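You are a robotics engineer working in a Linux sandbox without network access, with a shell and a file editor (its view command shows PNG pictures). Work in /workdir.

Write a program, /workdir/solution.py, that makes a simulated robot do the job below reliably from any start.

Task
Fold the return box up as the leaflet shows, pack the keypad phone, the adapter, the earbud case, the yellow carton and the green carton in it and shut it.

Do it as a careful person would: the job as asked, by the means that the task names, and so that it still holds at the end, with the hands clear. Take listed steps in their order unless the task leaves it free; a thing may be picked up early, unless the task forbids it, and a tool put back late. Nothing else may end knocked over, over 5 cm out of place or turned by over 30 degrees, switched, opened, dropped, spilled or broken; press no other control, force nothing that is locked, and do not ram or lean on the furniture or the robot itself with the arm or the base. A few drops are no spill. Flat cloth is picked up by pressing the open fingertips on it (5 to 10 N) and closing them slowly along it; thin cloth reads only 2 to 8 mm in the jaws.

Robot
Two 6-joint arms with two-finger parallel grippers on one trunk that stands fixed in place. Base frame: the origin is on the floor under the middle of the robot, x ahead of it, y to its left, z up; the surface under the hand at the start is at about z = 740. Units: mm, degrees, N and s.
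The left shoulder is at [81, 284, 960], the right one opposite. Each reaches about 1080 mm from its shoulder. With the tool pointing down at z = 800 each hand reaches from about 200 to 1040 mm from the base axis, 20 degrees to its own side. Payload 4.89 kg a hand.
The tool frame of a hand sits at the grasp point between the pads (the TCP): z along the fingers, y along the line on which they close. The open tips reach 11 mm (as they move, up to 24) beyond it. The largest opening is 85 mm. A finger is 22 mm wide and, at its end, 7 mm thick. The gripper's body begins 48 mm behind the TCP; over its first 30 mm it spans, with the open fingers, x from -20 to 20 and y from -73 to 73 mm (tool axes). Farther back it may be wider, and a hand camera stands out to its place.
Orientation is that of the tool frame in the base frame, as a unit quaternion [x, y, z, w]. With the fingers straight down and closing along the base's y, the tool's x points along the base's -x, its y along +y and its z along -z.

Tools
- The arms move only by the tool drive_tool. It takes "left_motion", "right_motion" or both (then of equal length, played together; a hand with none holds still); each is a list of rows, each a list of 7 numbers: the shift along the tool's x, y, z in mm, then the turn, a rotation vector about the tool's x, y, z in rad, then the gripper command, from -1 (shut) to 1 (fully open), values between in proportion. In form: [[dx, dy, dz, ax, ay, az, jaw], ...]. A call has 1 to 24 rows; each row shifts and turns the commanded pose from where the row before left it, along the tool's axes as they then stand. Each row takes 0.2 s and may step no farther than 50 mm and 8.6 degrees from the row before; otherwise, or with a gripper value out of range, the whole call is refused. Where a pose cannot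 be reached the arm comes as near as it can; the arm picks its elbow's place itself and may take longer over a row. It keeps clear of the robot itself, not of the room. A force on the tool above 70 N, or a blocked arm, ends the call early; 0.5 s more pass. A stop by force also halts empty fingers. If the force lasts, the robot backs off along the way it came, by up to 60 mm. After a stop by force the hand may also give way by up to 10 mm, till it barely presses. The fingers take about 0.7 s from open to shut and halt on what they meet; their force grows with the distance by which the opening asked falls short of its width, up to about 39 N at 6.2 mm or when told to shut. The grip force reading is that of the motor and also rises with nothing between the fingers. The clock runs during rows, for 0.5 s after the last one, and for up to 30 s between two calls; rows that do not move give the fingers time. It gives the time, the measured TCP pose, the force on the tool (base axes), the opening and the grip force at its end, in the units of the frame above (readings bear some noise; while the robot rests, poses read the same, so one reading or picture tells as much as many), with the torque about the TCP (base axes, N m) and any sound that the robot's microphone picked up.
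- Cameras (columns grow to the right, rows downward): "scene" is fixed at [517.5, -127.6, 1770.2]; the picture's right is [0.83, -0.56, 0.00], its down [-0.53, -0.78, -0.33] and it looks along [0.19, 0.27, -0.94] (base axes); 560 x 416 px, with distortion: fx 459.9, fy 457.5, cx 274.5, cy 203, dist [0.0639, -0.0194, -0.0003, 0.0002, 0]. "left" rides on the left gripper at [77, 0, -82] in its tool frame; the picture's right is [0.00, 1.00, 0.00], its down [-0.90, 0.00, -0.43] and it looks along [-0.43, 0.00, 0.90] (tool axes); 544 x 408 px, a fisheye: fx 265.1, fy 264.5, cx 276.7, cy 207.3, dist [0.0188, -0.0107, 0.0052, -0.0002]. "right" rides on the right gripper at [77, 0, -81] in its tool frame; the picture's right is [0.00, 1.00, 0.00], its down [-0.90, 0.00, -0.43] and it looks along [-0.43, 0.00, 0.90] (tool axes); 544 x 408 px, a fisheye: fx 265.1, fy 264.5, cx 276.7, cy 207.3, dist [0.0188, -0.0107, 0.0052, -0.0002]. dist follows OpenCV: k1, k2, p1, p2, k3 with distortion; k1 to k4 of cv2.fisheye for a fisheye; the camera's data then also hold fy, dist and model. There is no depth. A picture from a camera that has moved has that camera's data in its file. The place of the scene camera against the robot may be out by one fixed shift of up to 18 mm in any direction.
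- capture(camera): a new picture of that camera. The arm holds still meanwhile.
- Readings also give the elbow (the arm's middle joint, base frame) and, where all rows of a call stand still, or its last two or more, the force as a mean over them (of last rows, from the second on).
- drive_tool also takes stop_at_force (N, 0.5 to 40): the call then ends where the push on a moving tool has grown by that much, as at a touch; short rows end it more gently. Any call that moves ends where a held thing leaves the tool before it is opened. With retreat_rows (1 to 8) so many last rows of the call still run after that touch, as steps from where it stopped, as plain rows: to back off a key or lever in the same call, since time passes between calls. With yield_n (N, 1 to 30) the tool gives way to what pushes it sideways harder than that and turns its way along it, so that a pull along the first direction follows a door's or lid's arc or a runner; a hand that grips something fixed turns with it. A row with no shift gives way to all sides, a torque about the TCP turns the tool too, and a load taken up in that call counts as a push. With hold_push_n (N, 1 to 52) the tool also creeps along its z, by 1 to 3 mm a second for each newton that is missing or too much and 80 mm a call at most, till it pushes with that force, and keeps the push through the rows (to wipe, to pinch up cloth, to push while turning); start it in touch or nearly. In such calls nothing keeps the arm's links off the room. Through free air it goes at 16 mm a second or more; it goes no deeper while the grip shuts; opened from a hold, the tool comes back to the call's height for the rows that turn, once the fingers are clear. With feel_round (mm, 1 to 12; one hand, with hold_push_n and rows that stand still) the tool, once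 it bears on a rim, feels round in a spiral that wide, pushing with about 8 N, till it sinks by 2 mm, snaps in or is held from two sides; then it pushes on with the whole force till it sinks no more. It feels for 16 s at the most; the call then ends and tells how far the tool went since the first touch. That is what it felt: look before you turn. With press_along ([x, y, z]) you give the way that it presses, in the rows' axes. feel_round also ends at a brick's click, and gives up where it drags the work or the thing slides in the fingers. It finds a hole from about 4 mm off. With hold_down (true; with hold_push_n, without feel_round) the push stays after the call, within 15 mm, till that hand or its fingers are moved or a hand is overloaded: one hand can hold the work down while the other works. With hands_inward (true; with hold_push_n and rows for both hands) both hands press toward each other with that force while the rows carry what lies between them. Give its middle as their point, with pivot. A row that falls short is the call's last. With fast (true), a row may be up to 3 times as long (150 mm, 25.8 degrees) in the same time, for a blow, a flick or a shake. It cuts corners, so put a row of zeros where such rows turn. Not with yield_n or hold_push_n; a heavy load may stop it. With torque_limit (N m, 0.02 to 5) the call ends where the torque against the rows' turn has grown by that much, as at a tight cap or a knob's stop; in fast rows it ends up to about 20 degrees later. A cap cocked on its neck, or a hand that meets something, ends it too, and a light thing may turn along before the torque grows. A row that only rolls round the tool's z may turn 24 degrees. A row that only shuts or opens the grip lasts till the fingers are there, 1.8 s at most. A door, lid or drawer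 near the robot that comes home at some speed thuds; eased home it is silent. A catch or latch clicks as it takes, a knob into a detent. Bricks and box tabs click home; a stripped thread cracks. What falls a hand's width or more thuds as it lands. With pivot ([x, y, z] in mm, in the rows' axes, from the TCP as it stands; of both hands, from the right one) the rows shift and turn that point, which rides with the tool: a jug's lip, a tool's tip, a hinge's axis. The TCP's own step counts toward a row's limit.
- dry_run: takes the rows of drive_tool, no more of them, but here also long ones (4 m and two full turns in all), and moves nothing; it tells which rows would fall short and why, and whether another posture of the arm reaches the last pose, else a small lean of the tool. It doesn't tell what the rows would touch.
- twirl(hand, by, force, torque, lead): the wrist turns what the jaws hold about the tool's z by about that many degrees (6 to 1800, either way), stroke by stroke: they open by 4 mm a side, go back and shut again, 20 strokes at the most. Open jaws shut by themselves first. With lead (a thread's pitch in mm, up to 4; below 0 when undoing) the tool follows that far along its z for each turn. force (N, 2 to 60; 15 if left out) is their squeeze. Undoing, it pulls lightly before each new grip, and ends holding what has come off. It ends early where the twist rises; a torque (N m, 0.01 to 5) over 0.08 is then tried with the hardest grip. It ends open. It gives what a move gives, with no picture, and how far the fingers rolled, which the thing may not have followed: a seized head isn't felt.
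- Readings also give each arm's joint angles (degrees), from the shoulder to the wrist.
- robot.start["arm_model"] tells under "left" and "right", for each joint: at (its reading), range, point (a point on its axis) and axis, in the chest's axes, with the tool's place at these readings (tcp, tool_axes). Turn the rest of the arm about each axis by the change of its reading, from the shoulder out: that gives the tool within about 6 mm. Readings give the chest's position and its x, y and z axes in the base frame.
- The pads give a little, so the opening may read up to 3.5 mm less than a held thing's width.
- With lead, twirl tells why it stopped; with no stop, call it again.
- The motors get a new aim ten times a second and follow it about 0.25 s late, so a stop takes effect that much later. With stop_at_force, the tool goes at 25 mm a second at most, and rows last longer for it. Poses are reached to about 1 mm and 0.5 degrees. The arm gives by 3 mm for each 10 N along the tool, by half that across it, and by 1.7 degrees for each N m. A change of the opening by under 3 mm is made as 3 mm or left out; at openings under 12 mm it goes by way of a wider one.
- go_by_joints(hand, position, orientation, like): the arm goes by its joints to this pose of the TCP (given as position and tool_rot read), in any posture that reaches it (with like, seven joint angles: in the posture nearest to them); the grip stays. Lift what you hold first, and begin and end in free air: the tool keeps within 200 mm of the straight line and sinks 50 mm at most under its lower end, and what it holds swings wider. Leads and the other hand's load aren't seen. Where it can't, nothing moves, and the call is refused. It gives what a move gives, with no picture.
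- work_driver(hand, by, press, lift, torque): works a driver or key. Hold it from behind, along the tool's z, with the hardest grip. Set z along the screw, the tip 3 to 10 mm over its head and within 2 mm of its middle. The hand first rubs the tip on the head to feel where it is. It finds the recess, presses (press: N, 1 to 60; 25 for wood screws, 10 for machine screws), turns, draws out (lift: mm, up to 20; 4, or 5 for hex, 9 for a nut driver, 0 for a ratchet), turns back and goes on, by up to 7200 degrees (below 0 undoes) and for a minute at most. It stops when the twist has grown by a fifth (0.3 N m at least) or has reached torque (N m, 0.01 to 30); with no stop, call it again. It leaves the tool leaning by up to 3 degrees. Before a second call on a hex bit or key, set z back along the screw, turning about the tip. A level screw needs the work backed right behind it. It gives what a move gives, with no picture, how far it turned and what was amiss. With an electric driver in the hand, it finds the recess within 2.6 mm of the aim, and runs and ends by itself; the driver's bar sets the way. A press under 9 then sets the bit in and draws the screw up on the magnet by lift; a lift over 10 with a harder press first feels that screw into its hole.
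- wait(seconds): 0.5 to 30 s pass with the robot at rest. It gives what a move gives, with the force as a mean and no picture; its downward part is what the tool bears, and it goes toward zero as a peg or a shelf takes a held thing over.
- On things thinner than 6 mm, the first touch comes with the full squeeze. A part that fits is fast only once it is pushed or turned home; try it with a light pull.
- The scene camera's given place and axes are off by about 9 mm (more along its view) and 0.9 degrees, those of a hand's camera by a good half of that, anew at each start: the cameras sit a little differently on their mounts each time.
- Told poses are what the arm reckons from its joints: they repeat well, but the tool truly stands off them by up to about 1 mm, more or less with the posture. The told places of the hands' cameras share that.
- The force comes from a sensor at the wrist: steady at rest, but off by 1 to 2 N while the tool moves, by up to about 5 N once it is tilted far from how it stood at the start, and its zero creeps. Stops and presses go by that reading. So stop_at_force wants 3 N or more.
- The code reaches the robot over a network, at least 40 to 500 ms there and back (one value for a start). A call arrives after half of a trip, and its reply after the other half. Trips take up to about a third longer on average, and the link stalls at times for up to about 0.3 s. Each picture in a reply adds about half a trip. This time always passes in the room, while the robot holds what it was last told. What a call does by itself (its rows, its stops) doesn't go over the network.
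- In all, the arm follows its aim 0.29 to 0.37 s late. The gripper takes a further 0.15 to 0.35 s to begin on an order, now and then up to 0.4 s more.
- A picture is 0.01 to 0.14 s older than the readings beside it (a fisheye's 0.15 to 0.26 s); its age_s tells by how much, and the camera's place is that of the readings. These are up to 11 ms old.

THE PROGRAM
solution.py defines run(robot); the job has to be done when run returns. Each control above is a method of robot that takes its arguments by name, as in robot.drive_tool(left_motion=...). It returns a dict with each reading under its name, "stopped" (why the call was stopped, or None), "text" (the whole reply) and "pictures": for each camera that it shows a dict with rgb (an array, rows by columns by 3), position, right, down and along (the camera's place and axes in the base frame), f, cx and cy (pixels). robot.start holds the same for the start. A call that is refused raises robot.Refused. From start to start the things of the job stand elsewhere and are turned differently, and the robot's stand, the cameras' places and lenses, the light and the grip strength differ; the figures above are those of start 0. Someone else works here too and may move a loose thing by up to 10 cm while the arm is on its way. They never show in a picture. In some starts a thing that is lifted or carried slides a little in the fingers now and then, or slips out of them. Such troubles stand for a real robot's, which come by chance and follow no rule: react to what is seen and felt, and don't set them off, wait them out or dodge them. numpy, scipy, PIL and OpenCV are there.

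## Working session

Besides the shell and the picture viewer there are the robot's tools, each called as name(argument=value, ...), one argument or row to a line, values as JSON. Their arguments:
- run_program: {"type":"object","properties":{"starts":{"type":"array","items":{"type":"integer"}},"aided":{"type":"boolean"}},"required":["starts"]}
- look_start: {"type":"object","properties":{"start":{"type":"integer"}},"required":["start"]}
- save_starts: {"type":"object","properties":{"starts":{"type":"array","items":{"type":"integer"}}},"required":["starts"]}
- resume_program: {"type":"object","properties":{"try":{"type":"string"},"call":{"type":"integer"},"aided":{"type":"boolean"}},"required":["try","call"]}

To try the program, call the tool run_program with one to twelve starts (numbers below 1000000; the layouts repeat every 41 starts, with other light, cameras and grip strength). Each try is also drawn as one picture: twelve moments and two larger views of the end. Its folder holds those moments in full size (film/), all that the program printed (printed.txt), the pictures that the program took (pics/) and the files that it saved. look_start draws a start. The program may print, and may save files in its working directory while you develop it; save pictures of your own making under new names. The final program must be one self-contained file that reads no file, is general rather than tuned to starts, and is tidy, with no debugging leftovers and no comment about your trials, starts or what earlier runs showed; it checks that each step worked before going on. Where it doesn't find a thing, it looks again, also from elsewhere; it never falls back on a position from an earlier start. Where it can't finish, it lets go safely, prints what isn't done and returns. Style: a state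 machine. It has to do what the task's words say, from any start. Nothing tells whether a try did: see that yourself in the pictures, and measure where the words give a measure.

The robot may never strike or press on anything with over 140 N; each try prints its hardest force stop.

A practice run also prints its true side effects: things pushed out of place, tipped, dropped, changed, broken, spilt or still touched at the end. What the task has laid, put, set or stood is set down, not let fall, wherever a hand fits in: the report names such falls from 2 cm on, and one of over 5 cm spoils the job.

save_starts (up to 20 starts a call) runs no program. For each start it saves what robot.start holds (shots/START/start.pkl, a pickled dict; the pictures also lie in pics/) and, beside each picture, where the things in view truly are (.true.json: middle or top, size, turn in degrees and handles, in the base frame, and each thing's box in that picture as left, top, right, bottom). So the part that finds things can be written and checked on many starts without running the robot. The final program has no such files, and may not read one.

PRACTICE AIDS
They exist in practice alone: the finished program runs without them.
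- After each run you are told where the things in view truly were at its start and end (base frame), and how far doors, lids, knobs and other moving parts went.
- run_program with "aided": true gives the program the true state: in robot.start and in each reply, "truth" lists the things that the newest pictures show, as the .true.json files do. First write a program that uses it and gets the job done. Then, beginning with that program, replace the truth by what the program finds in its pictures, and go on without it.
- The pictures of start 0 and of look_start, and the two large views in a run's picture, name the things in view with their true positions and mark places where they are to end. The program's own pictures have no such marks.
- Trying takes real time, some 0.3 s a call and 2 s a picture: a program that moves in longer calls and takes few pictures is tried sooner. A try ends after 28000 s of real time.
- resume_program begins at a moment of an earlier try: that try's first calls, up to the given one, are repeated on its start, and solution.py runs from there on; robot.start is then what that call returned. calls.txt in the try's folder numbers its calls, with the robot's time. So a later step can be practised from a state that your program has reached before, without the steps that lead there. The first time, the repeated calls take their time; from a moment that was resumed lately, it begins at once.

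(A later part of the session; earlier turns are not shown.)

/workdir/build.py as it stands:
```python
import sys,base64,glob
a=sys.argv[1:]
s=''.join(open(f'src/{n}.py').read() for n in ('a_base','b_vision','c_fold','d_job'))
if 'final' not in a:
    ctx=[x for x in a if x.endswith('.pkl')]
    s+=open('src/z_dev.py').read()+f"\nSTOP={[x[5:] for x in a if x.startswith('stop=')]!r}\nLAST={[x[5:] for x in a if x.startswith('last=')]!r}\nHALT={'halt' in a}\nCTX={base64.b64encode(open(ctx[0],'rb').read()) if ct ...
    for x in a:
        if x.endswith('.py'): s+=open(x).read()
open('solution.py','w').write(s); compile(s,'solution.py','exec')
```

```bash
cd /workdir; cat src/d_job.py; cat src/z_dev.py
```

```text
# --------------------------------------------------------------------------------------------- the job

BLANK_MIDDLE = (0, 48)
WORK_ZONE = np.array([(135, -180), (200, -110), (200, 200), (135, 280),  # where the fingers work on the box
                      (-135, 280), (-200, 200), (-200, -110), (-135, -180)])
ON_BOTTOM, ON_LID = (52, 10), (20, 160)  # where a hand holds the blank down
VIEWS = {ON_BOTTOM: (80, 10, 180, 0), ON_LID: (80, 60, 200, -14)}  # the other fingertips' X, Y, z and lean
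OVER_TRAY = (0, 40, 200, 0)
TRAY = np.array([(-124, -63), (124, -63), (124, 62), (-124, 62)])
RAISED_LID = np.array([(-122, 75), (122, 75), (122, 195), (-122, 195)])
STEER_SLANT = 52.0  # how far the line between the hands may turn from the base's y
GRIP_HEIGHT = 4.5   # of the fingertips over the foot of a gripped thing
GRIP_SLACK = 14.0   # by how much the fingers are wider than the thing as they come down

Grasp = namedtuple("Grasp", "arm axis pose hover")


def patch(xs, ys, zs=(0,)):
    return np.array([[(x, y, z) for x in xs for y in ys for z in zs]], float)


def hand_points(pose):
    """Points on the skin of a hand's fingers, body and camera."""
    half, tip = pose.opening / 2, tip_reach(pose.opening)
    blocks = [patch((-11, 0, 11), (-half - wide, -half, half, half + wide), (tip - back,))
              for back, wide in ((0, 8), (15, 11), (35, 22))]
    blocks += [patch((-20, 20), range(-72, 73, 24), (-48,)), patch((55, 77, 100), (-25, 0, 25), (-62, -100))]
    return pose.place + pose.turn.apply(np.concatenate(blocks, 1)[0])


def cells_of(points):
    cells = np.round((points[:, :2] - GRID[0, 0]) / CELL).astype(int)
    return tuple(np.clip(cells, 0, np.array(GRID.shape[:2]) - 1).T)


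class Job:
    """The state machine. Each state does one step, checks it and returns the name of the next state."""

    STEPS = {
        "survey": "finding the blank and the things",
        "clear": "clearing room for the blank",
        "steer": "sliding the blank in front of the robot",
        "sides": "folding up the sides",
        "ears": "folding in the ears",
        "front_wall": "rolling the front wall in",
        "flap": "creasing the lid's flap",
        "wings": "creasing the lid's wings",
        "back_wall": "raising the back wall",
        "pack": "packing the things",
        "shut": "shutting the lid",
    }
    MISHAPS_ALLOWED = {"clear": 8, "pack": 10}

    def __init__(self, robot):
        self.rig = Rig(robot)
        self.left, self.right = self.rig.arms
        self.mounts = {arm.name: np.zeros(6) for arm in self.rig.arms}
        self.items = things_to_pack()
        self.rims = both(*FLAT_BLANK)  # the rims that the box shows against the table at present
        self.done = set()              # the folds made so far
        self.box = self.goal = self.table = self.spot_held = None
        self.state = "survey"

    def run(self):
        mishaps = Counter()
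        while self.state:
            try:
                self.state = self.step()
            except (Trouble, self.rig.robot.Refused) as trouble:
                mishaps[self.state] += 1
                print(f"Trouble in {self.STEPS[self.state]}: {trouble}")
                if not self.let_go() or mishaps[self.state] > self.MISHAPS_ALLOWED.get(self.state, 4):
                    return self.report()
        print("The box is folded, packed and shut.")

    def step(self):
        return getattr(self, self.state)()

    def report(self):
        steps = list(self.STEPS)
        print("Not done:", "; ".join(self.STEPS[state] for state in steps[steps.index(self.state):]))
        print("Not in the box:", ", ".join(item.name for item in self.items if not item.packed) or "nothing")

    # Hands

    def withdraw(self, *arms):
        """Lifts the hands and takes them out to their sides, unless they are there."""
        rests = {arm: [Pose(np.array([560.0, -380 * arm.side, 980]), attitude(), 0)] for arm in arms}
        rests = {arm: path for arm, path in rests.items() if np.linalg.norm(arm.aim.place - path[0].place) > 5}
        for arm in rests:
            if arm.holding_down or arm.aim.place[2] < TABLE_Z + 100:
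                arm.lift(max(TABLE_Z + 105 - arm.pose.place[2], 20))
            if arm.aim.place[2] < TABLE_Z + 180:
                x, y, _ = arm.aim.place
                arm.travel(arm.aim._replace(place=np.array([min(x, 850), y, TABLE_Z + 185])))
        if rests:
            self.rig.travel(rests)

    def let_go(self):
        """Sets down or frees whatever the hands have, and withdraws them; tells whether that worked."""
        for _ in range(3):
            try:
                for arm in sorted(self.rig.arms, key=lambda arm: arm.holding_down):
                    arm.take_aim_from_reading()
                    if arm.aim.opening == 0 and arm.width > 1:
                        if arm.width > 14:
                            arm.touch(shifted(arm.aim, UP * min(TABLE_Z + 22 - arm.aim.place[2], -1)))
                        arm.grip(min(arm.width + GRIP_SLACK, FULL_OPENING))
                    self.withdraw(arm)
                return True
            except (Trouble, self.rig.robot.Refused) as trouble:
                print("Trouble in letting go:", trouble)
        return False

    # Eyes

    def look(self, *arms):
        self.rig.wait(0.5)
        return [Picture(self.rig.robot.capture(camera=arm.name)["pictures"][arm.name], self.mounts[arm.name])
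                for arm in arms]

    def overviews(self):
        """Yields ever more pictures of the whole table, from ever other places."""
        pictures = []
        for views in (((620, 250, 1080, 0, 0), (760, 270, 1050, 0, -24)),
                      ((600, 330, 1020, 70, 0), (780, 330, 1000, 70, -10)),
                      ((520, 170, 1100, 0, -15), (700, 400, 1000, -40, -20))):
            for x, y, z, spin, lean in views:
                self.rig.travel({arm: [Pose(np.array([x, -y * arm.side, z], float),
                                            attitude(spin * arm.side, (lean, 0)), 0)] for arm in self.rig.arms})
                pictures += self.look(*self.rig.arms)
            yield pictures

    def fit_box(self, pictures):
        """Brings the box's frame up to date; tells whether the pictures showed the box."""
        outline = box_outline(self.rims)
        for guess in (lambda: self.box, lambda: sweep_for_box(pictures, outline, self.box)):
            frame, seen = fit_outline(pictures, outline, guess())
            if pins_down(outline, seen) > 6 and share_bare(pictures, outline, frame) < 0.1:
                self.box = frame
                return True
        return False

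    def viewpoint(self, arm, view):
        x, y, z, lean = view
        return self.box.finger((x * arm.side, y, z), 0, (0, lean))

    def watch_box(self, arm, view):
        """Looks at the box from above with this hand, and returns the picture."""
        for farther in ((0, 0, 0, 0), (40, -30, 50, 0), (90, 10, 70, 0)):
            arm.travel(self.viewpoint(arm, np.add(view, farther)))
            pictures = self.look(arm)
            if self.fit_box(pictures):
                return pictures[0]
        if not any(other.holding_down for other in self.rig.arms):
            self.withdraw(arm)
            if any(self.fit_box(pictures) for pictures in self.overviews()):
                raise Trouble("the box was moved")
        raise Trouble("the box can't be made out")

    def shows_table(self, picture, points, side=1):
        """Whether the table is in plain view at or through these points of the box's frame."""
        points = self.box.to_base(points * [side, 1, 1])
        table, card = (picture.shows(kind, points).mean() for kind in ("table", "card"))
        return table > 0.4 and card < 0.15

    def find_item(self, item, pictures):
        """Looks for the item all over the table in these pictures; tells whether it is there."""
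        others = [other.footprint() for other in self.items if other is not item and other.frame and not other.packed]
        region = self.table & ~on_map(*others, margin=12) if item.colour == "black" else self.table
        fits = [(*item.search(picture, region), picture) for picture in pictures]
        fits = [(score - np.linalg.norm(picture.place - frame.origin) / 2500, frame)
                for frame, score, picture in fits if score > (0.55 if item.colour == "black" else 0.3)]
        if fits:
            item.frame = max(fits, key=lambda fit: fit[0])[1]
        return bool(fits)

    def find_items(self, items, pictures=()):
        missing = [item for item in items if not self.find_item(item, pictures)]
        if missing:
            self.withdraw(*self.rig.arms)
            for pictures in self.overviews():
                missing = [item for item in missing if not self.find_item(item, pictures)]
                if not missing:
                    return self.withdraw(*self.rig.arms)
            raise Trouble("not found: " + ", ".join(item.name for item in missing))

    # Picking and placing

    def obstacles(self, item):
        """A map of how high everything but this item stands over the table."""
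        heights = np.where(~self.table & (GRID[..., 0] > self.goal.origin[0]) & (abs(GRID[..., 1]) < 470), 150.0, 0)
        shapes = [(other.footprint(), 24) for other in self.items if other is not item]
        if "back wall" in self.done:
            shapes += [(self.box.to_base(RAISED_LID), 145)]
            heights[on_map(self.box.to_base(TRAY), margin=4) & ~on_map(self.box.to_base(TRAY * [0.93, 0.8]))] = 47
        for shape, height in shapes:
            heights = np.maximum(heights, height * on_map(shape, margin=4))
        return heights

    def plan_grasp(self, item, packing):
        """The best way to take the item, or None; for packing the tool has to be upright and across its berth."""
        heights, options = self.obstacles(item), []
        for arm, axis, flip, tilt in product(self.rig.arms, (0, 1), (0, 180), (0, 10, -10, 18, -18, 26, -26, 32, -32)):
            spin = wrap(item.frame.yaw + 90 * axis - 90 + flip)
            if item.size[axis] + GRIP_SLACK > FULL_OPENING + 2 or abs(spin) > 125 or (
                    packing and (tilt or axis != item.grip_axis)):
                continue
            turn = attitude(spin, tilt * ray(spin))
            tips = item.frame.origin + UP * (GRIP_HEIGHT + 11 * abs(sin(tilt)))
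            pose = Pose(tips - turn.apply(UP * tip_reach(item.size[axis])), turn,
                        min(item.size[axis] + GRIP_SLACK, FULL_OPENING))
            hover = shifted(pose, turn.apply([-20, 0, -85]))
            reach = min(arm.reach_margin(pose), arm.reach_margin(hover))
            skin = np.concatenate([hand_points(pose), hand_points(hover)])
            if reach > 14 and (skin[:, 2] - TABLE_Z > heights[cells_of(skin)]).all():
                across = max(0, arm.side * item.frame.origin[1])
                options.append((3 * abs(tilt) + abs(spin) / 10 + across + 20 * (axis != item.grip_axis)
                                + max(0, 40 - reach), Grasp(arm, axis, pose, hover)))
        return min(options, key=lambda option: option[0])[1] if options else None

    def pick(self, item, packing):
        """Looks at the item from close by and grips it. Returns the grasp, or None if it lies otherwise than thought."""
        grasp = self.plan_grasp(item, packing)
        arm, expected = grasp.arm, item.frame
        self.withdraw(self.rig.arm(-arm.side))
        arm.travel(*self.way_round_lid(arm.aim, grasp.hover))
        picture, = self.look(arm)
        frame, score = item.search(picture, on_map(item.footprint(), margin=40), item.frame.origin[2])
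        if score < 0.45:
            self.find_items([item], [picture])
            raise Trouble(f"the {item.name} isn't where it was")
        item.frame = frame
        grasp = self.plan_grasp(item, packing)
        if (not grasp or grasp.arm is not arm or np.linalg.norm(frame.origin - expected.origin) > 15
                or np.degrees((grasp.pose.turn * arm.aim.turn.inv()).magnitude()) > 30):
            return None
        arm.travel(shifted(grasp.pose, grasp.pose.turn.apply(-26 * UP)))
        if arm.touch(grasp.pose, 5) and height_over(arm, grasp.pose) > 4:
            raise Trouble(f"a finger met something on its way down to the {item.name}")
        arm.grip(0)
        if not -5.5 < arm.width - item.size[grasp.axis] < 2.5:
            raise Trouble(f"the {item.name} isn't squarely in the fingers")
        return grasp

    def way_round_lid(self, start, end):
        """The poses that take a hand to end without its brushing the raised lid."""
        heights = 165.0 * on_map(self.box.to_base(RAISED_LID), margin=15) * ("back wall" in self.done)
        skin = np.concatenate([hand_points(pose._replace(place=place)) for pose in (start, end)
                               for place in np.linspace(start.place, end.place, 12)])
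        if (skin[:, 2] - TABLE_Z > heights[cells_of(skin)]).all():
            return [end]
        return [*(shifted(pose, UP * max(0, TABLE_Z + 190 - pose.place[2])) for pose in (start, end)), end]

    def carry(self, item, grasp, way, end):
        """Takes the gripped item along the way and sets it down with the tool at end."""
        arm, width = grasp.arm, grasp.arm.width
        for pose in (*way, shifted(end, UP * (way[-1].place[2] - end.place[2]))):
            arm.travel(pose._replace(opening=0))
            if arm.width < width - 6:
                raise Trouble(f"the {item.name} slipped out of the fingers")
        arm.touch(shifted(end, -5 * UP)._replace(opening=0), 4)
        if height_over(arm, end) > 9:
            raise Trouble(f"the {item.name} came down on something")
        arm.grip(min(width + 10, FULL_OPENING))
        arm.move(shifted(arm.aim, UP * 30), shifted(arm.aim, UP * 85))

    def park(self, item, keep_clear):
        """Moves the item to the nearest free spot from which it can be packed."""
        grasp = self.pick(item, packing=False)
        if not grasp:
            return
        radius = np.hypot(*item.size[:2]) / 2
        others = on_map(*(other.footprint() for other in self.items if other is not item))
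        room = np.minimum(distance_to(~self.table | others) - 26, distance_to(keep_clear) - 6) - radius
        shoulder = np.array([60, -420 * grasp.arm.side])
        cost = (np.linalg.norm(GRID - item.frame.origin[:2], axis=-1) + 50 * np.maximum(0, -room)
                + 20 * np.maximum(0, np.linalg.norm(GRID - shoulder, axis=-1) - 860)
                + 20 * np.maximum(0, grasp.arm.side * GRID[..., 1]))
        spot = GRID[np.unravel_index(cost.argmin(), cost.shape)]
        shift = np.array([*spot, TABLE_Z]) - item.frame.origin
        raised = shifted(grasp.pose, UP * (50 if "back wall" in self.done else 30))
        self.carry(item, grasp, [raised], shifted(grasp.pose, shift))
        item.frame = Frame(*spot, TABLE_Z, item.frame.yaw)

    def stow(self, item):
        """Takes the item in over a side wall and sets it down in its berth."""
        grasp = self.pick(item, packing=True)
        if not grasp:
            return
        spins = (0,) if item.berth_closing == 0 else (-90, 90)
        turn = min((self.box.attitude(spin) for spin in spins),
                   key=lambda turn: abs(spin_and_lean(turn)[0] - spin_and_lean(grasp.pose.turn)[0]))
        height = grasp.pose.place[2] - item.frame.origin[2]
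        side = np.sign(self.box.to_local(item.frame.origin)[0])
        raised = shifted(grasp.pose, UP * (TABLE_Z + 49 - item.frame.origin[2]))
        gate = Pose(self.box.to_base((215 * side, item.berth[1], height + 49)), turn, 0)
        self.carry(item, grasp, [raised, gate], Pose(self.box.to_base((*item.berth, height + CARD)), turn, 0))
        item.frame = Frame(*self.box.to_base((*item.berth, CARD)), self.box.yaw + item.berth_closing + 90 * item.grip_axis)
        item.packed = True

    def park_one(self, wanted, keep_clear):
        """Parks the first of these items that can be gripped, else a neighbour that is in the fingers' way."""
        loose = [item for item in self.items if not item.packed and item not in wanted]
        loose.sort(key=lambda item: np.linalg.norm(item.frame.origin - wanted[0].frame.origin))
        for item in wanted + loose[:2]:
            if self.plan_grasp(item, packing=False):
                return self.park(item, keep_clear)
        self.withdraw(*self.rig.arms)
        self.find_items(wanted)
        raise Trouble(f"there is no way to grip the {wanted[0].name}")

    # Steering the blank

    def course(self, turn):
        """The frames that the blank passes through: first to its goal, then round by turn about its middle."""
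        start, end = (frame.to_base(BLANK_MIDDLE) for frame in (self.box, self.goal))
        stations = [(middle, 0) for middle in np.linspace(start, end, 2 + int(np.linalg.norm(end - start) / 15))]
        stations += [(end, angle) for angle in np.linspace(0, turn, 2 + int(abs(turn) / 5))[1:]]
        return [Frame(*Frame(*middle, self.box.yaw + angle).to_base(np.negative(BLANK_MIDDLE)), self.box.yaw + angle)
                for middle, angle in stations]

    def swept(self):
        """The cells that the blank and the fingers will pass over."""
        course = self.course(wrap(self.goal.yaw - self.box.yaw))
        return (on_map(*(frame.to_base(BLANK_SHAPE) for frame in course), margin=14)
                | on_map(*(frame.to_base(WORK_ZONE) for frame in (course[0], self.goal))))

    def in_way(self):
        swept = self.swept()
        return [item for item in self.items if (on_map(item.footprint()) & swept).any()]

    def at_goal(self):
        across, along, _ = self.goal.to_local(self.box.origin)
        return abs(across) < 15 and -12 < along < 8 and abs(wrap(self.box.yaw - self.goal.yaw)) < 4

    # States

    def survey(self):
        """Finds the blank, corrects the cameras by it, and maps the table and the things."""
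        for overview in self.overviews():
            self.box, seen = search_blank(overview)
            if seen > 0.35:
                break
        else:
            raise Trouble("the blank isn't in view")
        x, y, _ = self.box.to_base(BLANK_MIDDLE)
        close = []
        for arm in self.rig.arms:
            self.withdraw(self.rig.arm(-arm.side))
            for out, height, spin in ((60, 260, 80), (20, 200, 0), (20, 280, -70)):
                arm.travel(Pose(np.array([min(x - 50, 710), y / 2 - out * arm.side, TABLE_Z + height]),
                                attitude(spin * arm.side), 0))
                close += self.look(arm)
        self.withdraw(self.right)
        outline = box_outline(both(*FLAT_BLANK))
        self.box, seen = fit_outline(overview + close, outline, self.box, reaches=(14, 8, 4, 2, 2), calibrate=True)
        if seen.mean() < 0.5 or share_bare(close, outline, self.box) > 0.1:
            raise Trouble("the pictures of the blank don't agree")
        self.table, edge = table_top(overview, self.box.to_base(BLANK_SHAPE))
        self.goal = Frame(np.clip(720, edge + 125, edge + 165), 0, TABLE_Z, -90)
        self.find_items(self.items, overview + close)
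        return "clear"

    def clear(self):
        """Parks what lies in the blank's way."""
        in_way = self.in_way()
        if not in_way:
            return "steer"
        self.park_one(in_way, self.swept())
        return "clear"

    def steer(self):
        """Slides and turns the blank to where both hands reach all of it."""
        self.withdraw(self.left)
        picture = self.watch_box(self.right, OVER_TRAY)
        for item in self.items:
            self.find_item(item, [picture])
        if self.in_way():
            return "clear"
        if self.at_goal():
            return "sides"
        turn = wrap(self.goal.yaw - self.box.yaw)
        slants = {heading: wrap(heading - turn) for heading in range(0, 360, 90)}
        strokes = {heading: np.clip(turn, -STEER_SLANT - slant, STEER_SLANT - slant)
                   for heading, slant in slants.items() if abs(slant) <= STEER_SLANT}
        heading = max(strokes, key=lambda heading: abs(strokes[heading]))
        course = self.course(strokes[heading])
        slide_blank(self.rig, course, heading)
        self.box = course[-1]
        return "steer"

    def hold_for(self, worker, spot):
        """Has the other hand hold the blank down at this spot, and the worker look at it. Returns the picture."""
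        holder = self.rig.arm(-worker.side)
        if not (holder.holding_down and self.spot_held == spot):
            if holder.holding_down:
                holder.lift(80)
            elif not worker.holding_down:
                self.withdraw(holder)
                self.watch_box(worker, VIEWS[spot])
                self.withdraw(worker)
            if worker.holding_down:
                worker.lift(80)
            worker.travel(self.viewpoint(worker, VIEWS[spot]))
            hold_flat(holder, self.box, spot)
            self.spot_held = spot
        return self.watch_box(worker, VIEWS[spot])

    def fold(self, name, worker, spot, crease, gone):
        """Makes a fold unless it is made; gone are points where the table shows once it is."""
        if (name, worker.side) not in self.done:
            self.hold_for(worker, spot)
            self.rims.discard((name, worker.side))
            crease(worker, self.box)
            if not self.shows_table(self.watch_box(worker, VIEWS[spot]), gone, worker.side):
                raise Trouble(f"the {worker.name} {name} didn't stay folded")
            self.done.add((name, worker.side))

    def sides(self):
        self.rims = both("inner wall", "wing", "flap", "flat front wall", "flat back wall")
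        for arm in (self.right, self.left):
            self.fold("side", arm, ON_BOTTOM, crease_side, patch((140, 148, 156), range(-45, 46, 15)))
        return "ears"

    def ears(self):
        for arm in (self.left, self.right):
            if ("ears", arm.side) not in self.done:
                self.hold_for(arm, ON_BOTTOM)
                for end in (1, -1):
                    crease_ear(arm, self.box, end)
                self.done.add(("ears", arm.side))
        return "front_wall"

    def front_wall(self):
        self.hold_for(self.right, ON_BOTTOM)
        self.rims -= both("inner wall", "flat front wall")
        lift_front_wall(self.right, self.box)
        roll_front_wall(self.right, self.box)
        for x in (55, 75, 20):
            if self.rig.clicks < 2:
                seat_tabs(self.right, self.box, x)
        if self.rig.clicks < 2:
            raise Trouble("the tabs didn't click home")
        self.rims |= both("raised front", "raised side")
        self.watch_box(self.right, VIEWS[ON_BOTTOM])
        return "flap"

    def flap(self):
        self.hold_for(self.right, ON_LID)
        self.rims -= both("flap")
        crease_flap(self.right, self.box)
        return "wings"

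    def wings(self):
        for arm in (self.right, self.left):
            self.fold("wing", arm, ON_LID, crease_wing, patch((136, 141, 146), range(150, 191, 10)))
        return "back_wall"

    def back_wall(self):
        self.hold_front_wall()
        self.rims -= both("flat back wall")
        self.done.add("back wall")
        raise_back_wall(self.right, self.box)
        self.withdraw(self.right)
        self.withdraw(self.left)
        return "pack"

    def hold_front_wall(self):
        self.withdraw(self.left)
        if self.right.holding_down:
            self.right.lift(100)
        self.watch_box(self.right, OVER_TRAY)
        self.right.travel(self.box.finger((110, 60, 200)))
        hold_front_wall(self.left, self.box)

    def pack(self):
        """Packs the next item; when all are in, makes sure of it."""
        loose = [item for item in self.items if not item.packed]
        if loose:
            item = loose[0]
            if self.plan_grasp(item, packing=True):
                self.stow(item)
            else:
                self.park_one([item], on_map(self.box.to_base(WORK_ZONE)))
            return "pack"
        return "shut"

    def shut(self):
        self.hold_front_wall()
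        swing_lid(self.right, self.box)
        tuck_flap(self.left, self.right, self.box)
        self.withdraw(self.left)
        height = lid_height(self.right, self.box)
        self.withdraw(self.right)
        if height > 48:
            raise Trouble("the lid doesn't stay down")
        return None


def run(robot):
    Job(robot).run()


# ---- dev harness
import pickle,sys,time,base64,traceback
np.set_printoptions(formatter={'float':lambda v:'%.1f'%v},linewidth=200)
class Spy:
    def __init__(s,r):
        s.r=r; s.start=r.start; s.Refused=r.Refused; s.n=s.m=0; s.T={}; s.old={}; s.job=None; s.f=open('log.txt','w'); s.clock=0; s.pics=[]; s.see(r.start)
    def out(s,*a): print(*a,file=s.f,flush=True)
    def see(s,r):
        new={}
        for t in r.get('truth') or []:
            n=t['name'].replace('return box ',''); s.T[n]=t
            if 'now' in t: new[''.join(w[0] for w in n.split()).upper()]=round(t['now'])
        ch=' '.join(f'{k}={v}' for k,v in sorted(new.items()) if abs(s.old.get(k,0)-v)>=2); s.old.update({k:v for k,v in new.items() if abs(s.old.get(k,0)-v)>=2})
        b=s.T.get('return box'); j=s.job
        if b and j and j.box and any(t['name']=='return box' for t in r.get('truth') or []):
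            e=j.box.to_local(b['centre'])[:2]; y=wrap(b['yaw']-j.box.yaw)
            if abs(e).max()>1.7 or abs(y)>.9 or b['tilt']: ch+=' box%s%.1f'%(e,y)+(' tilt%d'%b['tilt'] if b['tilt'] else '')
        return ch
    def __getattr__(s,name):
        def call(**kw):
            s.n+=1
            if name!='capture': s.m=s.n
            who=[f.name for f in traceback.extract_stack()[:-1] if f.name not in ('move','travel','wait','touch','<lambda>','<listcomp>','call','step','run','note','<genexpr>')][-1]
            r=getattr(s.r,name)(**kw); ch=s.see(r); o=''
            if name=='drive_tool':
                s.clock=r['clock']; F=s.job.box or Frame(0,0,0,0)
                for h in ('left','right'):
                    if h+'_motion' in kw:
                        o+=f" {h[0]}{F.to_local(r[h+'_position'])} F{F.turn.inv().apply(r[h+'_wrist_force'])} w{r[h+'_gripper_width']:.0f}"
                o+=' '+' | '.join(l[:(14 if 'as was asked' in l else 200)] for l in r['text'].split('\n') if not l.startswith(('clock','left_','right_','chest','left joints','right joints','truth')))
            if name=='capture':
                c=kw['camera']; o=c+str(len(s.pics))
                s.pics.append(dict(pic=dict(r['pictures'][c]),hand=c,truth=r.get('truth'),state=s.job.state,who=who,n=s.n,rims=set(s.job.rims),box=s.job.box and (*s.job.box.origin,s.job.box.yaw)))
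            if name!='wait' or ch: s.out(f'{s.n} [{s.clock:.0f}] {who}',o,ch)
            return r
        return call
class Dev(Job):
    def step(s):
        spy=s.rig.robot; fr=lambda f:f and (*f.origin,f.yaw)
        ctx=dict(spot=s.spot_held,n=spy.m,state=s.state,mounts=s.mounts,rims=s.rims,done=s.done,box=fr(s.box),goal=fr(s.goal),table=None if s.table is None else np.packbits(s.table),clicks=s.rig.clicks,
                 items=[(fr(i.frame),i.packed) for i in s.items],hold=[a.holding_down for a in s.rig.arms],opening=[a.aim.opening for a in s.rig.arms])
        pickle.dump(ctx,open(f'ctx_{spy.m}.pkl','wb'))
        spy.out(f'=== {s.state} after call {spy.m} [{spy.clock:.0f}]', 'box',s.box and np.array(fr(s.box)))
        if s.state in STOP: return None
        try:
            r=super().step()
            if s.state in LAST: raise SystemExit
            return r
        except (Trouble,spy.Refused) as t:
            spy.out('!!!',t)
            if HALT: raise SystemExit
            raise
def run(robot):
    spy=Spy(robot); job=Dev(spy); spy.job=job
    if CTX:
        c=pickle.loads(base64.b64decode(CTX)); fr=lambda f:f and Frame(*f)
        spy.n=spy.m=c.get('n',0); job.spot_held=c.get('spot'); job.state=c['state']; job.mounts=c['mounts']; job.rims=both(*c['rims']) if isinstance(min(c['rims']),str) else c['rims']; job.done=c['done']; job.box=fr(c['box']); job.goal=fr(c['goal']); job.rig.clicks=c['clicks']
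        job.table=np.unpackbits(c['table'])[:GRID[...,0].size].reshape(GRID.shape[:2])>0
        for i,(f,p) in zip(job.items,c['items']): i.frame=fr(f); i.packed=p
        for a,h,o in zip(job.rig.arms,c['hold'],c['opening']): a.holding_down=h; a.aim=a.aim._replace(opening=o)
    try: job.run()
    except SystemExit: pass
    finally:
        pickle.dump(dict(pics=spy.pics,mounts=job.mounts),open('pics.pkl','wb'))
        spy.out('END',spy.clock,' '.join(f'{k}={v}' for k,v in sorted(spy.old.items())))
```

```bash
cd /workdir; python build.py; ls runs | tail -5; ls runs/047*; ls runs/047*/film
```

```text
043_start0
044_start0
045_start0
046_start0
047_start0
calls.txt
ctx_334.pkl
film
film.png
log.txt
pics
pics.pkl
printed.txt
solution.py
00_343s.png
01_362s.png
02_405s.png
03_428s.png
04_452s.png
05_478s.png
06_532s.png
07_561s.png
08_592s.png
09_624s.png
10_696s.png
11_714s.png
```

run_program(
  starts=[1,3],
  aided=true,
)

```text
start 1: the program ran to its end; ended at 616 s after 344 calls; force stops 0; side effects: none; picture: runs/048_start1/film.png
truly, at the start (base frame, mm): return box middle [659.0, 43.0, 741.0], turned -107.0 degrees; keypad phone middle [522.0, -156.0, 748.0], turned -74.0 degrees; return box inside top [660.0, 43.0, 743.0], turned -107.0 degrees; adapter middle [542.0, 260.0, 749.0], turned -68.0 degrees; earbud case middle [837.0, 329.0, 749.0], turned 68.0 degrees; yellow carton middle [620.0, -266.0, 749.0], turned 130.0 degrees; green carton middle [734.0, 341.0, 748.0], turned -135.0 degrees; return box left front ear middle [621.0, 203.0, 741.0], turned to 0.0 degrees (shut 90.0, open 0.0); return box right side middle [617.0, -93.0, 741.0], turned to 0.0 degrees (shut 90.0, open 0.0); return box right back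 ear middle [694.0, -116.0, 741.0], turned to 0.0 degrees (shut 90.0, open 0.0); return box right front ear middle [538.0, -68.0, 741.0], turned to 0.0 degrees (shut 90.0, open 0.0); return box left side middle [700.0, 179.0, 741.0], turned to 0.0 degrees (shut 90.0, open 0.0); return box inner wall middle [536.0, 81.0, 741.0], turned to -0.0 degrees (shut 90.0, open 0.0); return box right lid wing middle [773.0, -130.0, 741.0], turned to 0.0 degrees (shut 90.0, open 0.0); return box wall top middle [558.0, 74.0, 741.0], turned to -0.0 degrees (shut 90.0, open 0.0); return box front wall middle [581.0, 67.0, 741.0], turned to -0.0 degrees (shut 90.0, open 0.0)
truly, at the end (base frame, mm): return box middle [631.0, 2.0, 741.0], turned -90.0 degrees; keypad phone middle [651.0, -47.0, 751.0], turned 0.0 degrees; return box inside top [633.0, 2.0, 743.0], turned -90.0 degrees; earbud case middle [607.0, 73.0, 752.0], turned 90.0 degrees; yellow carton middle [655.0, 54.0, 752.0], turned 180.0 degrees; return box left side middle [631.0, 123.0, 762.0], turned to 90.3 degrees (shut 90.0, open 0.0); return box right side middle [631.0, -119.0, 762.0], turned to 90.3 degrees (shut 90.0, open 0.0); return box left lid wing middle [636.0, 117.0, 764.0], turned to 97.9 degrees (shut 90.0, open 0.0); return box left back ear middle [688.0, 100.0, 762.0], turned to 89.3 degrees (shut 90.0, open 0.0); return box wall top middle [574.0, 2.0, 783.0], turned to 82.2 degrees (shut 90.0, open 0.0); return box lid middle [638.0, 2.0, 779.0], turned to 96.2 degrees (shut 90.0, open 0.0); return box inner wall middle [577.0, 2.0, 763.0], turned to 96.7 degrees (shut 90.0, open 0.0); return box front wall middle [570.0, 2.0, 762.0], turned to 89.3 degrees (shut 90.0, open 0.0); return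 box lid flap middle [582.0, 2.0, 760.0], turned to 83.2 degrees (shut 90.0, open 0.0); token rest middle [717.0, -712.0, 749.0], turned -90.0 degrees
truly, parts that move: return box left front ear turns from 90 (shut) to 0 (open) degrees: 0 at the start, -77 to 160.7 on the way, 89.5 at the end; return box right side turns from 90 (shut) to 0 (open) degrees: 0 at the start, 0 to 160.3 on the way, 90.3 at the end; return box right back ear turns from 90 (shut) to 0 (open) degrees: 0 at the start, -77.3 to 157 on the way, 89.3 at the end; return box right front ear turns from 90 (shut) to 0 (open) degrees: 0 at the start, -77.3 to 154.5 on the way, 89.5 at the end; return box left side turns from 90 (shut) to 0 (open) degrees: 0 at the start, 0 to 160.2 on the way, 90.3 at the end; return box inner wall turns from 90 (shut) to 0 (open) degrees: -0 at the start, -0 to 109 on the way, 96.7 at the end; return box right lid wing turns from 90 (shut) to 0 (open) degrees: 0 at the start, 0 to 172 on the way, 90.5 at the end; return box wall top turns from 90 (shut) to 0 (open) degrees: -0 at the start, -0 to 98.6 on the way, 82.2 at the end
The box is folded, packed and shut.

start 3: the program ran to its end; ended at 578 s after 284 calls; force stops 0; side effects: none; picture: runs/048_start3/film.png
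truly, at the start (base frame, mm): return box middle [774.0, -126.0, 741.0], turned -104.0 degrees; keypad phone middle [771.0, -413.0, 748.0], turned -79.0 degrees; return box inside top [776.0, -126.0, 743.0], turned -104.0 degrees; adapter middle [882.0, 188.0, 749.0], turned -85.0 degrees; earbud case middle [889.0, 78.0, 749.0], turned -6.0 degrees; yellow carton middle [830.0, -327.0, 749.0], turned 122.0 degrees; green carton middle [675.0, 118.0, 748.0], turned 93.0 degrees; return box right front ear middle [660.0, -244.0, 741.0], turned to 0.0 degrees (shut 90.0, open 0.0); return box right side middle [740.0, -264.0, 741.0], turned to 0.0 degrees (shut 90.0, open 0.0); return box left front ear middle [728.0, 32.0, 741.0], turned to 0.0 degrees (shut 90.0, open 0.0); return box right back ear middle [819.0, -283.0, 741.0], turned to 0.0 degrees (shut 90.0, open 0.0); return box left side middle [808.0, 12.0, 741.0], turned to 0.0 degrees (shut 90.0, open 0.0); return box front wall middle [695.0, -106.0, 741.0], turned to -0.0 degrees (shut 90.0, open 0.0); return box wall top middle [672.0, -100.0, 741.0], turned to -0.0 degrees (shut 90.0, open 0.0); return box inner wall middle [650.0, -95.0, 741.0], turned to -0.0 degrees (shut 90.0, open 0.0); return box right lid wing middle [898.0, -292.0, 741.0], turned to 0.0 degrees (shut 90.0, open 0.0)
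truly, at the end (base frame, mm): return box middle [736.0, 6.0, 741.0], turned -95.0 degrees; keypad phone middle [771.0, -413.0, 748.0], turned -79.0 degrees; return box inside top [738.0, 6.0, 743.0], turned -95.0 degrees; adapter middle [880.0, 235.0, 749.0], turned -85.0 degrees; earbud case middle [796.0, 239.0, 749.0], turned -6.0 degrees; yellow carton middle [887.0, -413.0, 749.0], turned 122.0 degrees; green carton middle [677.0, 238.0, 748.0], turned 93.0 degrees; return box left front ear middle [686.0, 109.0, 765.0], turned to 85.5 degrees (shut 90.0, open 0.0); return box right front ear middle [669.0, -88.0, 765.0], turned to 83.9 degrees (shut 90.0, open 0.0); return box right side middle [726.0, -118.0, 762.0], turned to 82.7 degrees (shut 90.0, open 0.0); return box left side middle [747.0, 129.0, 762.0], turned to 82.9 degrees (shut 90.0, open 0.0); return box inner wall middle [632.0, 14.0, 793.0], turned to 1.4 degrees (shut 90.0, open 0.0); return box right back ear middle [786.0, -100.0, 765.0], turned to 87.2 degrees (shut 90.0, open 0.0); return box left back ear middle [803.0, 101.0, 765.0], turned to 87.3 degrees (shut 90.0, open 0.0); return box wall top middle [647.0, 13.0, 775.0], turned to 1.3 degrees (shut 90.0, open 0.0); return box front wall middle [662.0, 12.0, 757.0], turned to 48.4 degrees (shut 90.0, open 0.0)
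truly, parts that move: return box right front ear turns from 90 (shut) to 0 (open) degrees: 0 at the start, -77.4 to 155.9 on the way, 83.9 at the end; return box right side turns from 90 (shut) to 0 (open) degrees: 0 at the start, 0 to 160.3 on the way, 82.7 at the end; return box left front ear turns from 90 (shut) to 0 (open) degrees: 0 at the start, -77.9 to 158.9 on the way, 85.5 at the end; return box right back ear turns from 90 (shut) to 0 (open) degrees: 0 at the start, -77.3 to 157.2 on the way, 87.2 at the end; return box left side turns from 90 (shut) to 0 (open) degrees: 0 at the start, 0 to 160.5 on the way, 82.9 at the end; return box front wall turns from 90 (shut) to 0 (open) degrees: -0 at the start, -0 to 89.8 on the way, 48.4 at the end; return box wall top turns from 90 (shut) to 0 (open) degrees: -0 at the start, -0 to 4 on the way, 1.3 at the end; return box inner wall turns from 90 (shut) to 0 (open) degrees: -0 at the start, -0.3 to 2.8 on the way, 1.4 at the end
Trouble in rolling the front wall in: the front wall slipped off the finger
Trouble in rolling the front wall in: the front wall slipped off the finger
Trouble in rolling the front wall in: the front wall slipped off the finger
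Trouble in rolling the front wall in: the front wall slipped off the finger
Trouble in rolling the front wall in: the front wall slipped off the finger
Not done: rolling the front wall in; creasing the lid's flap; creasing the lid's wings; raising the back wall; packing the things; shutting the lid
Not in the box: keypad phone, yellow carton, green carton, adapter, earbud case
```

View /workdir/runs/048_start1/film.png

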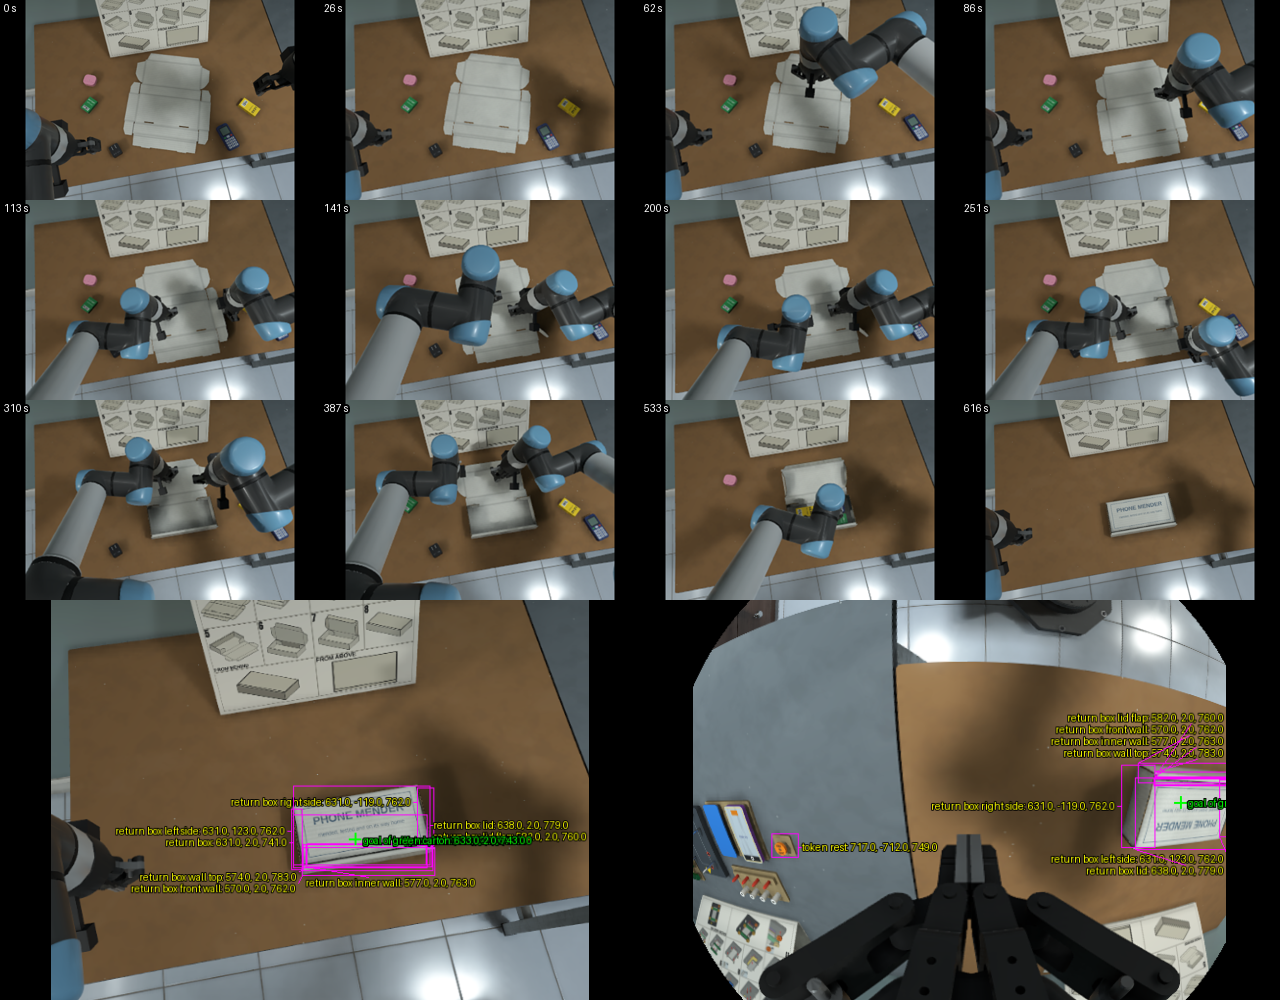

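```bash
cd /workdir; grep -E "===|!!!|END" runs/048_start3/log.txt | cut -c1-150; awk '/=== front_wall/{c++} c==1' runs/048_start3/log.txt | cut -c1-200; echo; awk '/=== front_wall/{c++} c==1' runs/048_start1/log.txt | head -30 | cut -c1-200
```

```text
=== survey after call 0 [0] box None
=== clear after call 29 [46] box [773.2 -125.3 740.0 -104.0]
=== clear after call 40 [67] box [773.2 -125.3 740.0 -104.0]
=== clear after call 53 [90] box [773.2 -125.3 740.0 -104.0]
=== clear after call 64 [108] box [773.2 -125.3 740.0 -104.0]
=== clear after call 75 [129] box [773.2 -125.3 740.0 -104.0]
=== steer after call 75 [129] box [773.2 -125.3 740.0 -104.0]
=== steer after call 86 [154] box [725.0 0.0 740.0 -90.0]
=== sides after call 91 [161] box [726.8 1.3 740.0 -90.6]
=== ears after call 140 [264] box [730.5 2.4 740.0 -90.7]
=== front_wall after call 173 [342] box [730.9 0.8 740.0 -90.4]
!!! the front wall slipped off the finger
=== front_wall after call 188 [374] box [732.1 0.5 740.0 -90.4]
!!! the front wall slipped off the finger
=== front_wall after call 212 [426] box [733.1 0.8 740.0 -90.8]
!!! the front wall slipped off the finger
=== front_wall after call 236 [477] box [733.3 1.9 740.0 -91.7]
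!!! the front wall slipped off the finger
=== front_wall after call 260 [527] box [735.0 3.3 740.0 -92.8]
!!! the front wall slipped off the finger
END 577.4 FW=48 IW=1 LBE=87 LFE=86 LS=83 RBE=87 RFE=84 RS=83 WT=1
=== front_wall after call 173 [342] box [730.9 0.8 740.0 -90.4]
174 [345] watch_box  r[80.3 10.3 203.9] F[0.2 0.3 0.1] w0  
176 [345] look right23 
177 [350] catch_edge  r[135.2 -136.3 94.1] F[-0.2 0.8 0.6] w0  
178 [352] catch_edge  r[135.1 -136.1 46.1] F[-0.4 0.6 0.6] w0  
179 [354] catch_edge  r[135.8 -136.0 23.7] F[-1.4 0.4 2.2] w0 stopped in row 
180 [356] catch_edge  r[130.0 -136.0 23.6] F[0.7 0.4 1.0] w0  
181 [357] catch_edge  r[127.1 -136.2 24.1] F[9.9 0.2 2.4] w0  
182 [362] lift_front_wall  r[123.1 -66.2 92.8] F[-0.5 0.1 0.3] w0  FW=29
183 [364] lift_front_wall  r[141.8 -108.7 124.8] F[-0.0 0.2 0.0] w0  
!!! the front wall slipped off the finger
184 [365] withdraw  r[141.5 -108.5 184.7] F[-0.2 0.3 0.6] w0  
185 [369] withdraw  r[381.3 -169.4 241.1] F[-0.4 0.2 0.5] w0  
186 [370] lift  l[-54.4 9.0 85.7] F[0.4 -0.4 0.1] w0  
187 [372] withdraw  l[-54.9 8.7 185.4] F[0.7 -0.7 0.4] w0  
188 [374] withdraw  l[-378.9 -174.7 238.8] F[1.3 0.3 0.6] w0  

=== front_wall after call 136 [242] box [620.3 0.8 740.0 -89.7]
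137 [245] watch_box  r[79.9 10.4 203.5] F[-0.3 -0.2 -0.1] w0  
139 [245] look right20 
140 [250] catch_edge  r[135.0 -136.0 93.6] F[-0.1 0.0 0.3] w0  
141 [251] catch_edge  r[135.6 -136.4 45.7] F[0.0 0.0 0.3] w0  
142 [253] catch_edge  r[135.2 -136.8 24.1] F[-0.2 -0.1 0.7] w0 stopped in row 
143 [254] catch_edge  r[130.1 -136.4 24.1] F[1.2 -0.5 1.7] w0  
144 [255] catch_edge  r[127.4 -136.2 24.1] F[12.0 -0.3 3.3] w0  
145 [259] lift_front_wall  r[126.3 -66.9 95.4] F[9.5 -4.2 5.6] w0  FW=75 IW=5 RFE=87 WT=7
146 [261] lift_front_wall  r[140.5 -108.7 125.0] F[-0.2 0.0 0.3] w0  FW=35 IW=1 RFE=82 WT=1
147 [264] roll_front_wall  r[40.1 -177.0 91.5] F[0.1 -0.6 0.1] w14  
148 [265] roll_front_wall  r[40.9 -161.8 33.4] F[-0.0 -0.7 0.4] w14  
149 [267] roll_front_wall  r[40.9 -63.2 63.2] F[1.2 -4.9 5.2] w40  FW=94 IW=13 LFE=122 LS=81 RFE=121 WT=38
150 [269] roll_front_wall  r[40.7 -63.3 54.3] F[-0.0 -1.5 7.4] w46  LFE=113 RFE=113 WT=50
151 [271] roll_front_wall  r[40.7 -59.8 53.3] F[0.0 0.5 8.0] w40  FW=91 LFE=105 LS=84 RFE=105 RS=84 WT=71
152 [272] roll_front_wall  r[40.7 -57.8 50.6] F[0.5 -0.1 5.5] w36  IW=10 LFE=90 LS=90 RFE=91 RS=89 WT=89
153 [274] roll_front_wall  r[40.8 -55.0 50.8] F[0.7 0.1 7.4] w32  WT=98
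154 [275] roll_front_wall  r[40.8 -52.3 50.1] F[-1.5 4.5 9.1] w28  IW=22
155 [277] roll_front_wall  r[40.5 -50.0 48.9] F[-1.0 4.9 7.2] w25  IW=33
156 [279] roll_front_wall  r[40.7 -46.9 31.5] F[0.4 1.8 6.8] w29  IW=50
157 [280] roll_front_wall  r[40.8 -49.7 30.7] F[-1.0 3.6 3.1] w24  FW=89 IW=59
158 [282] roll_front_wall  r[40.8 -51.0 30.9] F[-2.2 7.4 1.9] w22  IW=70 WT=90
159 [284] roll_front_wall  r[40.8 -53.4 31.5] F[0.4 5.2 2.8] w17  IW=90 WT=78
160 [286] roll_front_wall  r[40.7 -55.6 31.8] F[1.3 3.3 5.6] w12  IW=106 WT=70
161 [288] roll_front_wall  r[40.8 -56.5 31.5] F[0.9 2.0 3.1] w9  IW=109
162 [290] grip  r[41.2 -56.3 31.5] F[-0.1 0.1 0.1] w30  IW=102 WT=76
163 [292] roll_front_wall  r[40.0 -58.0 93.6] F[0.3 0.1 0.0] w30  WT=78
164 [293] seat_tabs  r[54.9 -51.9 93.6] F[-0.3 -0.3 0.1] w0  
165 [294] seat_tabs  r[55.1 -51.9 80.2] F[0.1 -0.0 0.3] w0  
166 [296] seat_tabs  r[55.5 -51.8 68.6] F[-0.6 -0.9 1.7] w0 heard: click, click | stopped in row IW=97 WT=82
```

```bash
cd /workdir; awk '/=== shut/{c++} c==1' runs/048_start1/log.txt | cut -c1-170; grep -E "===" runs/048_start1/log.txt | cut -c1-100; cat runs/048_start1/printed.txt
```

```text
=== shut after call 310 [554] box [624.0 1.2 740.0 -90.3]
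311 [555] withdraw  l[-72.5 -18.7 184.3] F[-0.8 0.5 -0.6] w58   box[-0.8 6.0]0.3
312 [557] withdraw  l[-378.3 -66.0 240.3] F[0.1 0.5 -0.4] w0   box[-0.8 6.0]0.3
313 [560] watch_box  r[-0.8 40.7 224.2] F[-0.5 -0.1 -0.6] w0   box[-0.8 6.0]0.3
314 [560] look   box[-0.8 6.0]0.3
315 [560] look right33  box[-0.8 6.0]0.3
316 [562] hold_front_wall  r[110.4 59.8 224.4] F[-0.5 -0.4 0.1] w0  
317 [565] bear_on  l[-19.5 -74.7 110.6] F[0.5 -1.5 1.3] w0  
318 [566] bear_on  l[-20.3 -75.9 82.0] F[1.8 -1.3 0.7] w0  
319 [567] bear_on  l[-20.2 -76.0 61.8] F[1.5 -1.8 1.5] w0 stopped in row 
320 [570] hold_down  l[-19.5 -77.2 59.4] F[-1.9 -7.2 19.2] w0  FW=91
321 [572] swing_lid  r[45.6 111.6 214.5] F[-0.2 0.1 -1.8] w0  
322 [573] swing_lid  r[45.0 195.7 109.3] F[-0.1 0.0 -1.5] w0  
323 [575] swing_lid  r[12.4 86.3 162.3] F[-0.3 0.7 -1.2] w0  L=5
324 [577] swing_lid  r[7.2 2.9 108.8] F[0.2 2.1 -0.4] w0  BW=91 L=59
325 [578] swing_lid  r[6.2 41.6 82.4] F[-0.4 -0.1 3.6] w0  L=62 LBE=90 RBE=90
326 [579] tuck_flap  l[-20.3 -115.8 75.7] F[1.0 -0.9 0.6] w0  FW=89
327 [580] tuck_flap  r[6.6 40.8 79.6] F[0.1 1.2 2.8] w0  L=66
328 [582] tuck_flap  l[-3.7 -95.7 77.2] F[-0.9 0.6 0.1] w0  
329 [585] tuck_flap  l[-2.5 -56.0 70.8] F[-2.0 -4.5 0.1] w0  BW=89 LF=107
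330 [587] tuck_flap  r[6.9 43.0 72.7] F[0.0 4.8 11.4] w0  BW=85 L=81 LF=104
331 [589] tuck_flap  l[-2.6 -77.8 104.2] F[-1.5 0.6 -0.7] w0  L=84 LF=91
332 [590] tuck_flap  r[6.8 40.6 66.8] F[0.6 -2.4 13.9] w0  BW=87 L=96 LF=83
333 [592] tuck_flap  l[-2.2 -46.0 86.1] F[-1.9 0.5 0.9] w0  
334 [593] tuck_flap  l[-2.0 -46.3 68.4] F[-1.5 0.4 3.1] w0 stopped in row 
335 [595] tuck_flap  r[86.5 41.0 146.6] F[-0.6 0.5 -1.7] w0  
337 [602] tuck_flap  l[-2.5 -45.4 102.9] F[-1.8 0.7 -0.7] w0  
338 [603] withdraw  l[-2.4 -45.2 183.9] F[-1.2 1.3 -0.5] w0  
339 [606] withdraw  l[-376.8 -67.2 240.9] F[0.0 0.6 -0.4] w0  
340 [607] lid_height  r[0.4 -29.1 117.4] F[-0.3 -0.2 -0.1] w0  LLW=98
341 [611] lid_height  r[-0.4 -29.8 62.9] F[-0.7 0.1 0.9] w0 stopped in row 
342 [612] lift  r[-0.1 -29.9 105.0] F[-0.1 -0.3 0.0] w0  
343 [613] withdraw  r[-0.1 -30.5 184.9] F[-0.3 -0.3 -0.3] w0  
344 [616] withdraw  r[382.8 -71.9 241.9] F[-0.2 -0.1 -0.2] w0  
END 615.9 BW=87 FW=89 IW=97 L=96 LBE=90 LF=83 LFE=90 LLW=98 LS=90 RBE=90 RFE=91 RLW=90 RS=89 WT=82
=== survey after call 0 [0] box None
=== clear after call 29 [40] box [658.2 44.3 740.0 -107.0]
=== clear after call 40 [58] box [658.2 44.3 740.0 -107.0]
=== steer after call 40 [58] box [658.2 44.3 740.0 -107.0]
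=== steer after call 49 [76] box [617.0 0.0 740.0 -90.0]
=== sides after call 54 [82] box [617.4 0.8 740.0 -89.9]
=== ears after call 103 [172] box [619.8 1.7 740.0 -89.9]
=== front_wall after call 136 [242] box [620.3 0.8 740.0 -89.7]
=== flap after call 169 [300] box [622.8 1.2 740.0 -90.4]
=== wings after call 188 [333] box [622.5 1.6 740.0 -90.3]
=== back_wall after call 226 [407] box [624.2 1.9 740.0 -90.5]
=== pack after call 248 [449] box [624.0 1.2 740.0 -90.3]
=== pack after call 260 [470] box [624.0 1.2 740.0 -90.3]
=== pack after call 272 [490] box [624.0 1.2 740.0 -90.3]
=== pack after call 286 [515] box [624.0 1.2 740.0 -90.3]
=== pack after call 298 [534] box [624.0 1.2 740.0 -90.3]
=== pack after call 310 [554] box [624.0 1.2 740.0 -90.3]
=== shut after call 310 [554] box [624.0 1.2 740.0 -90.3]
The box is folded, packed and shut.
```

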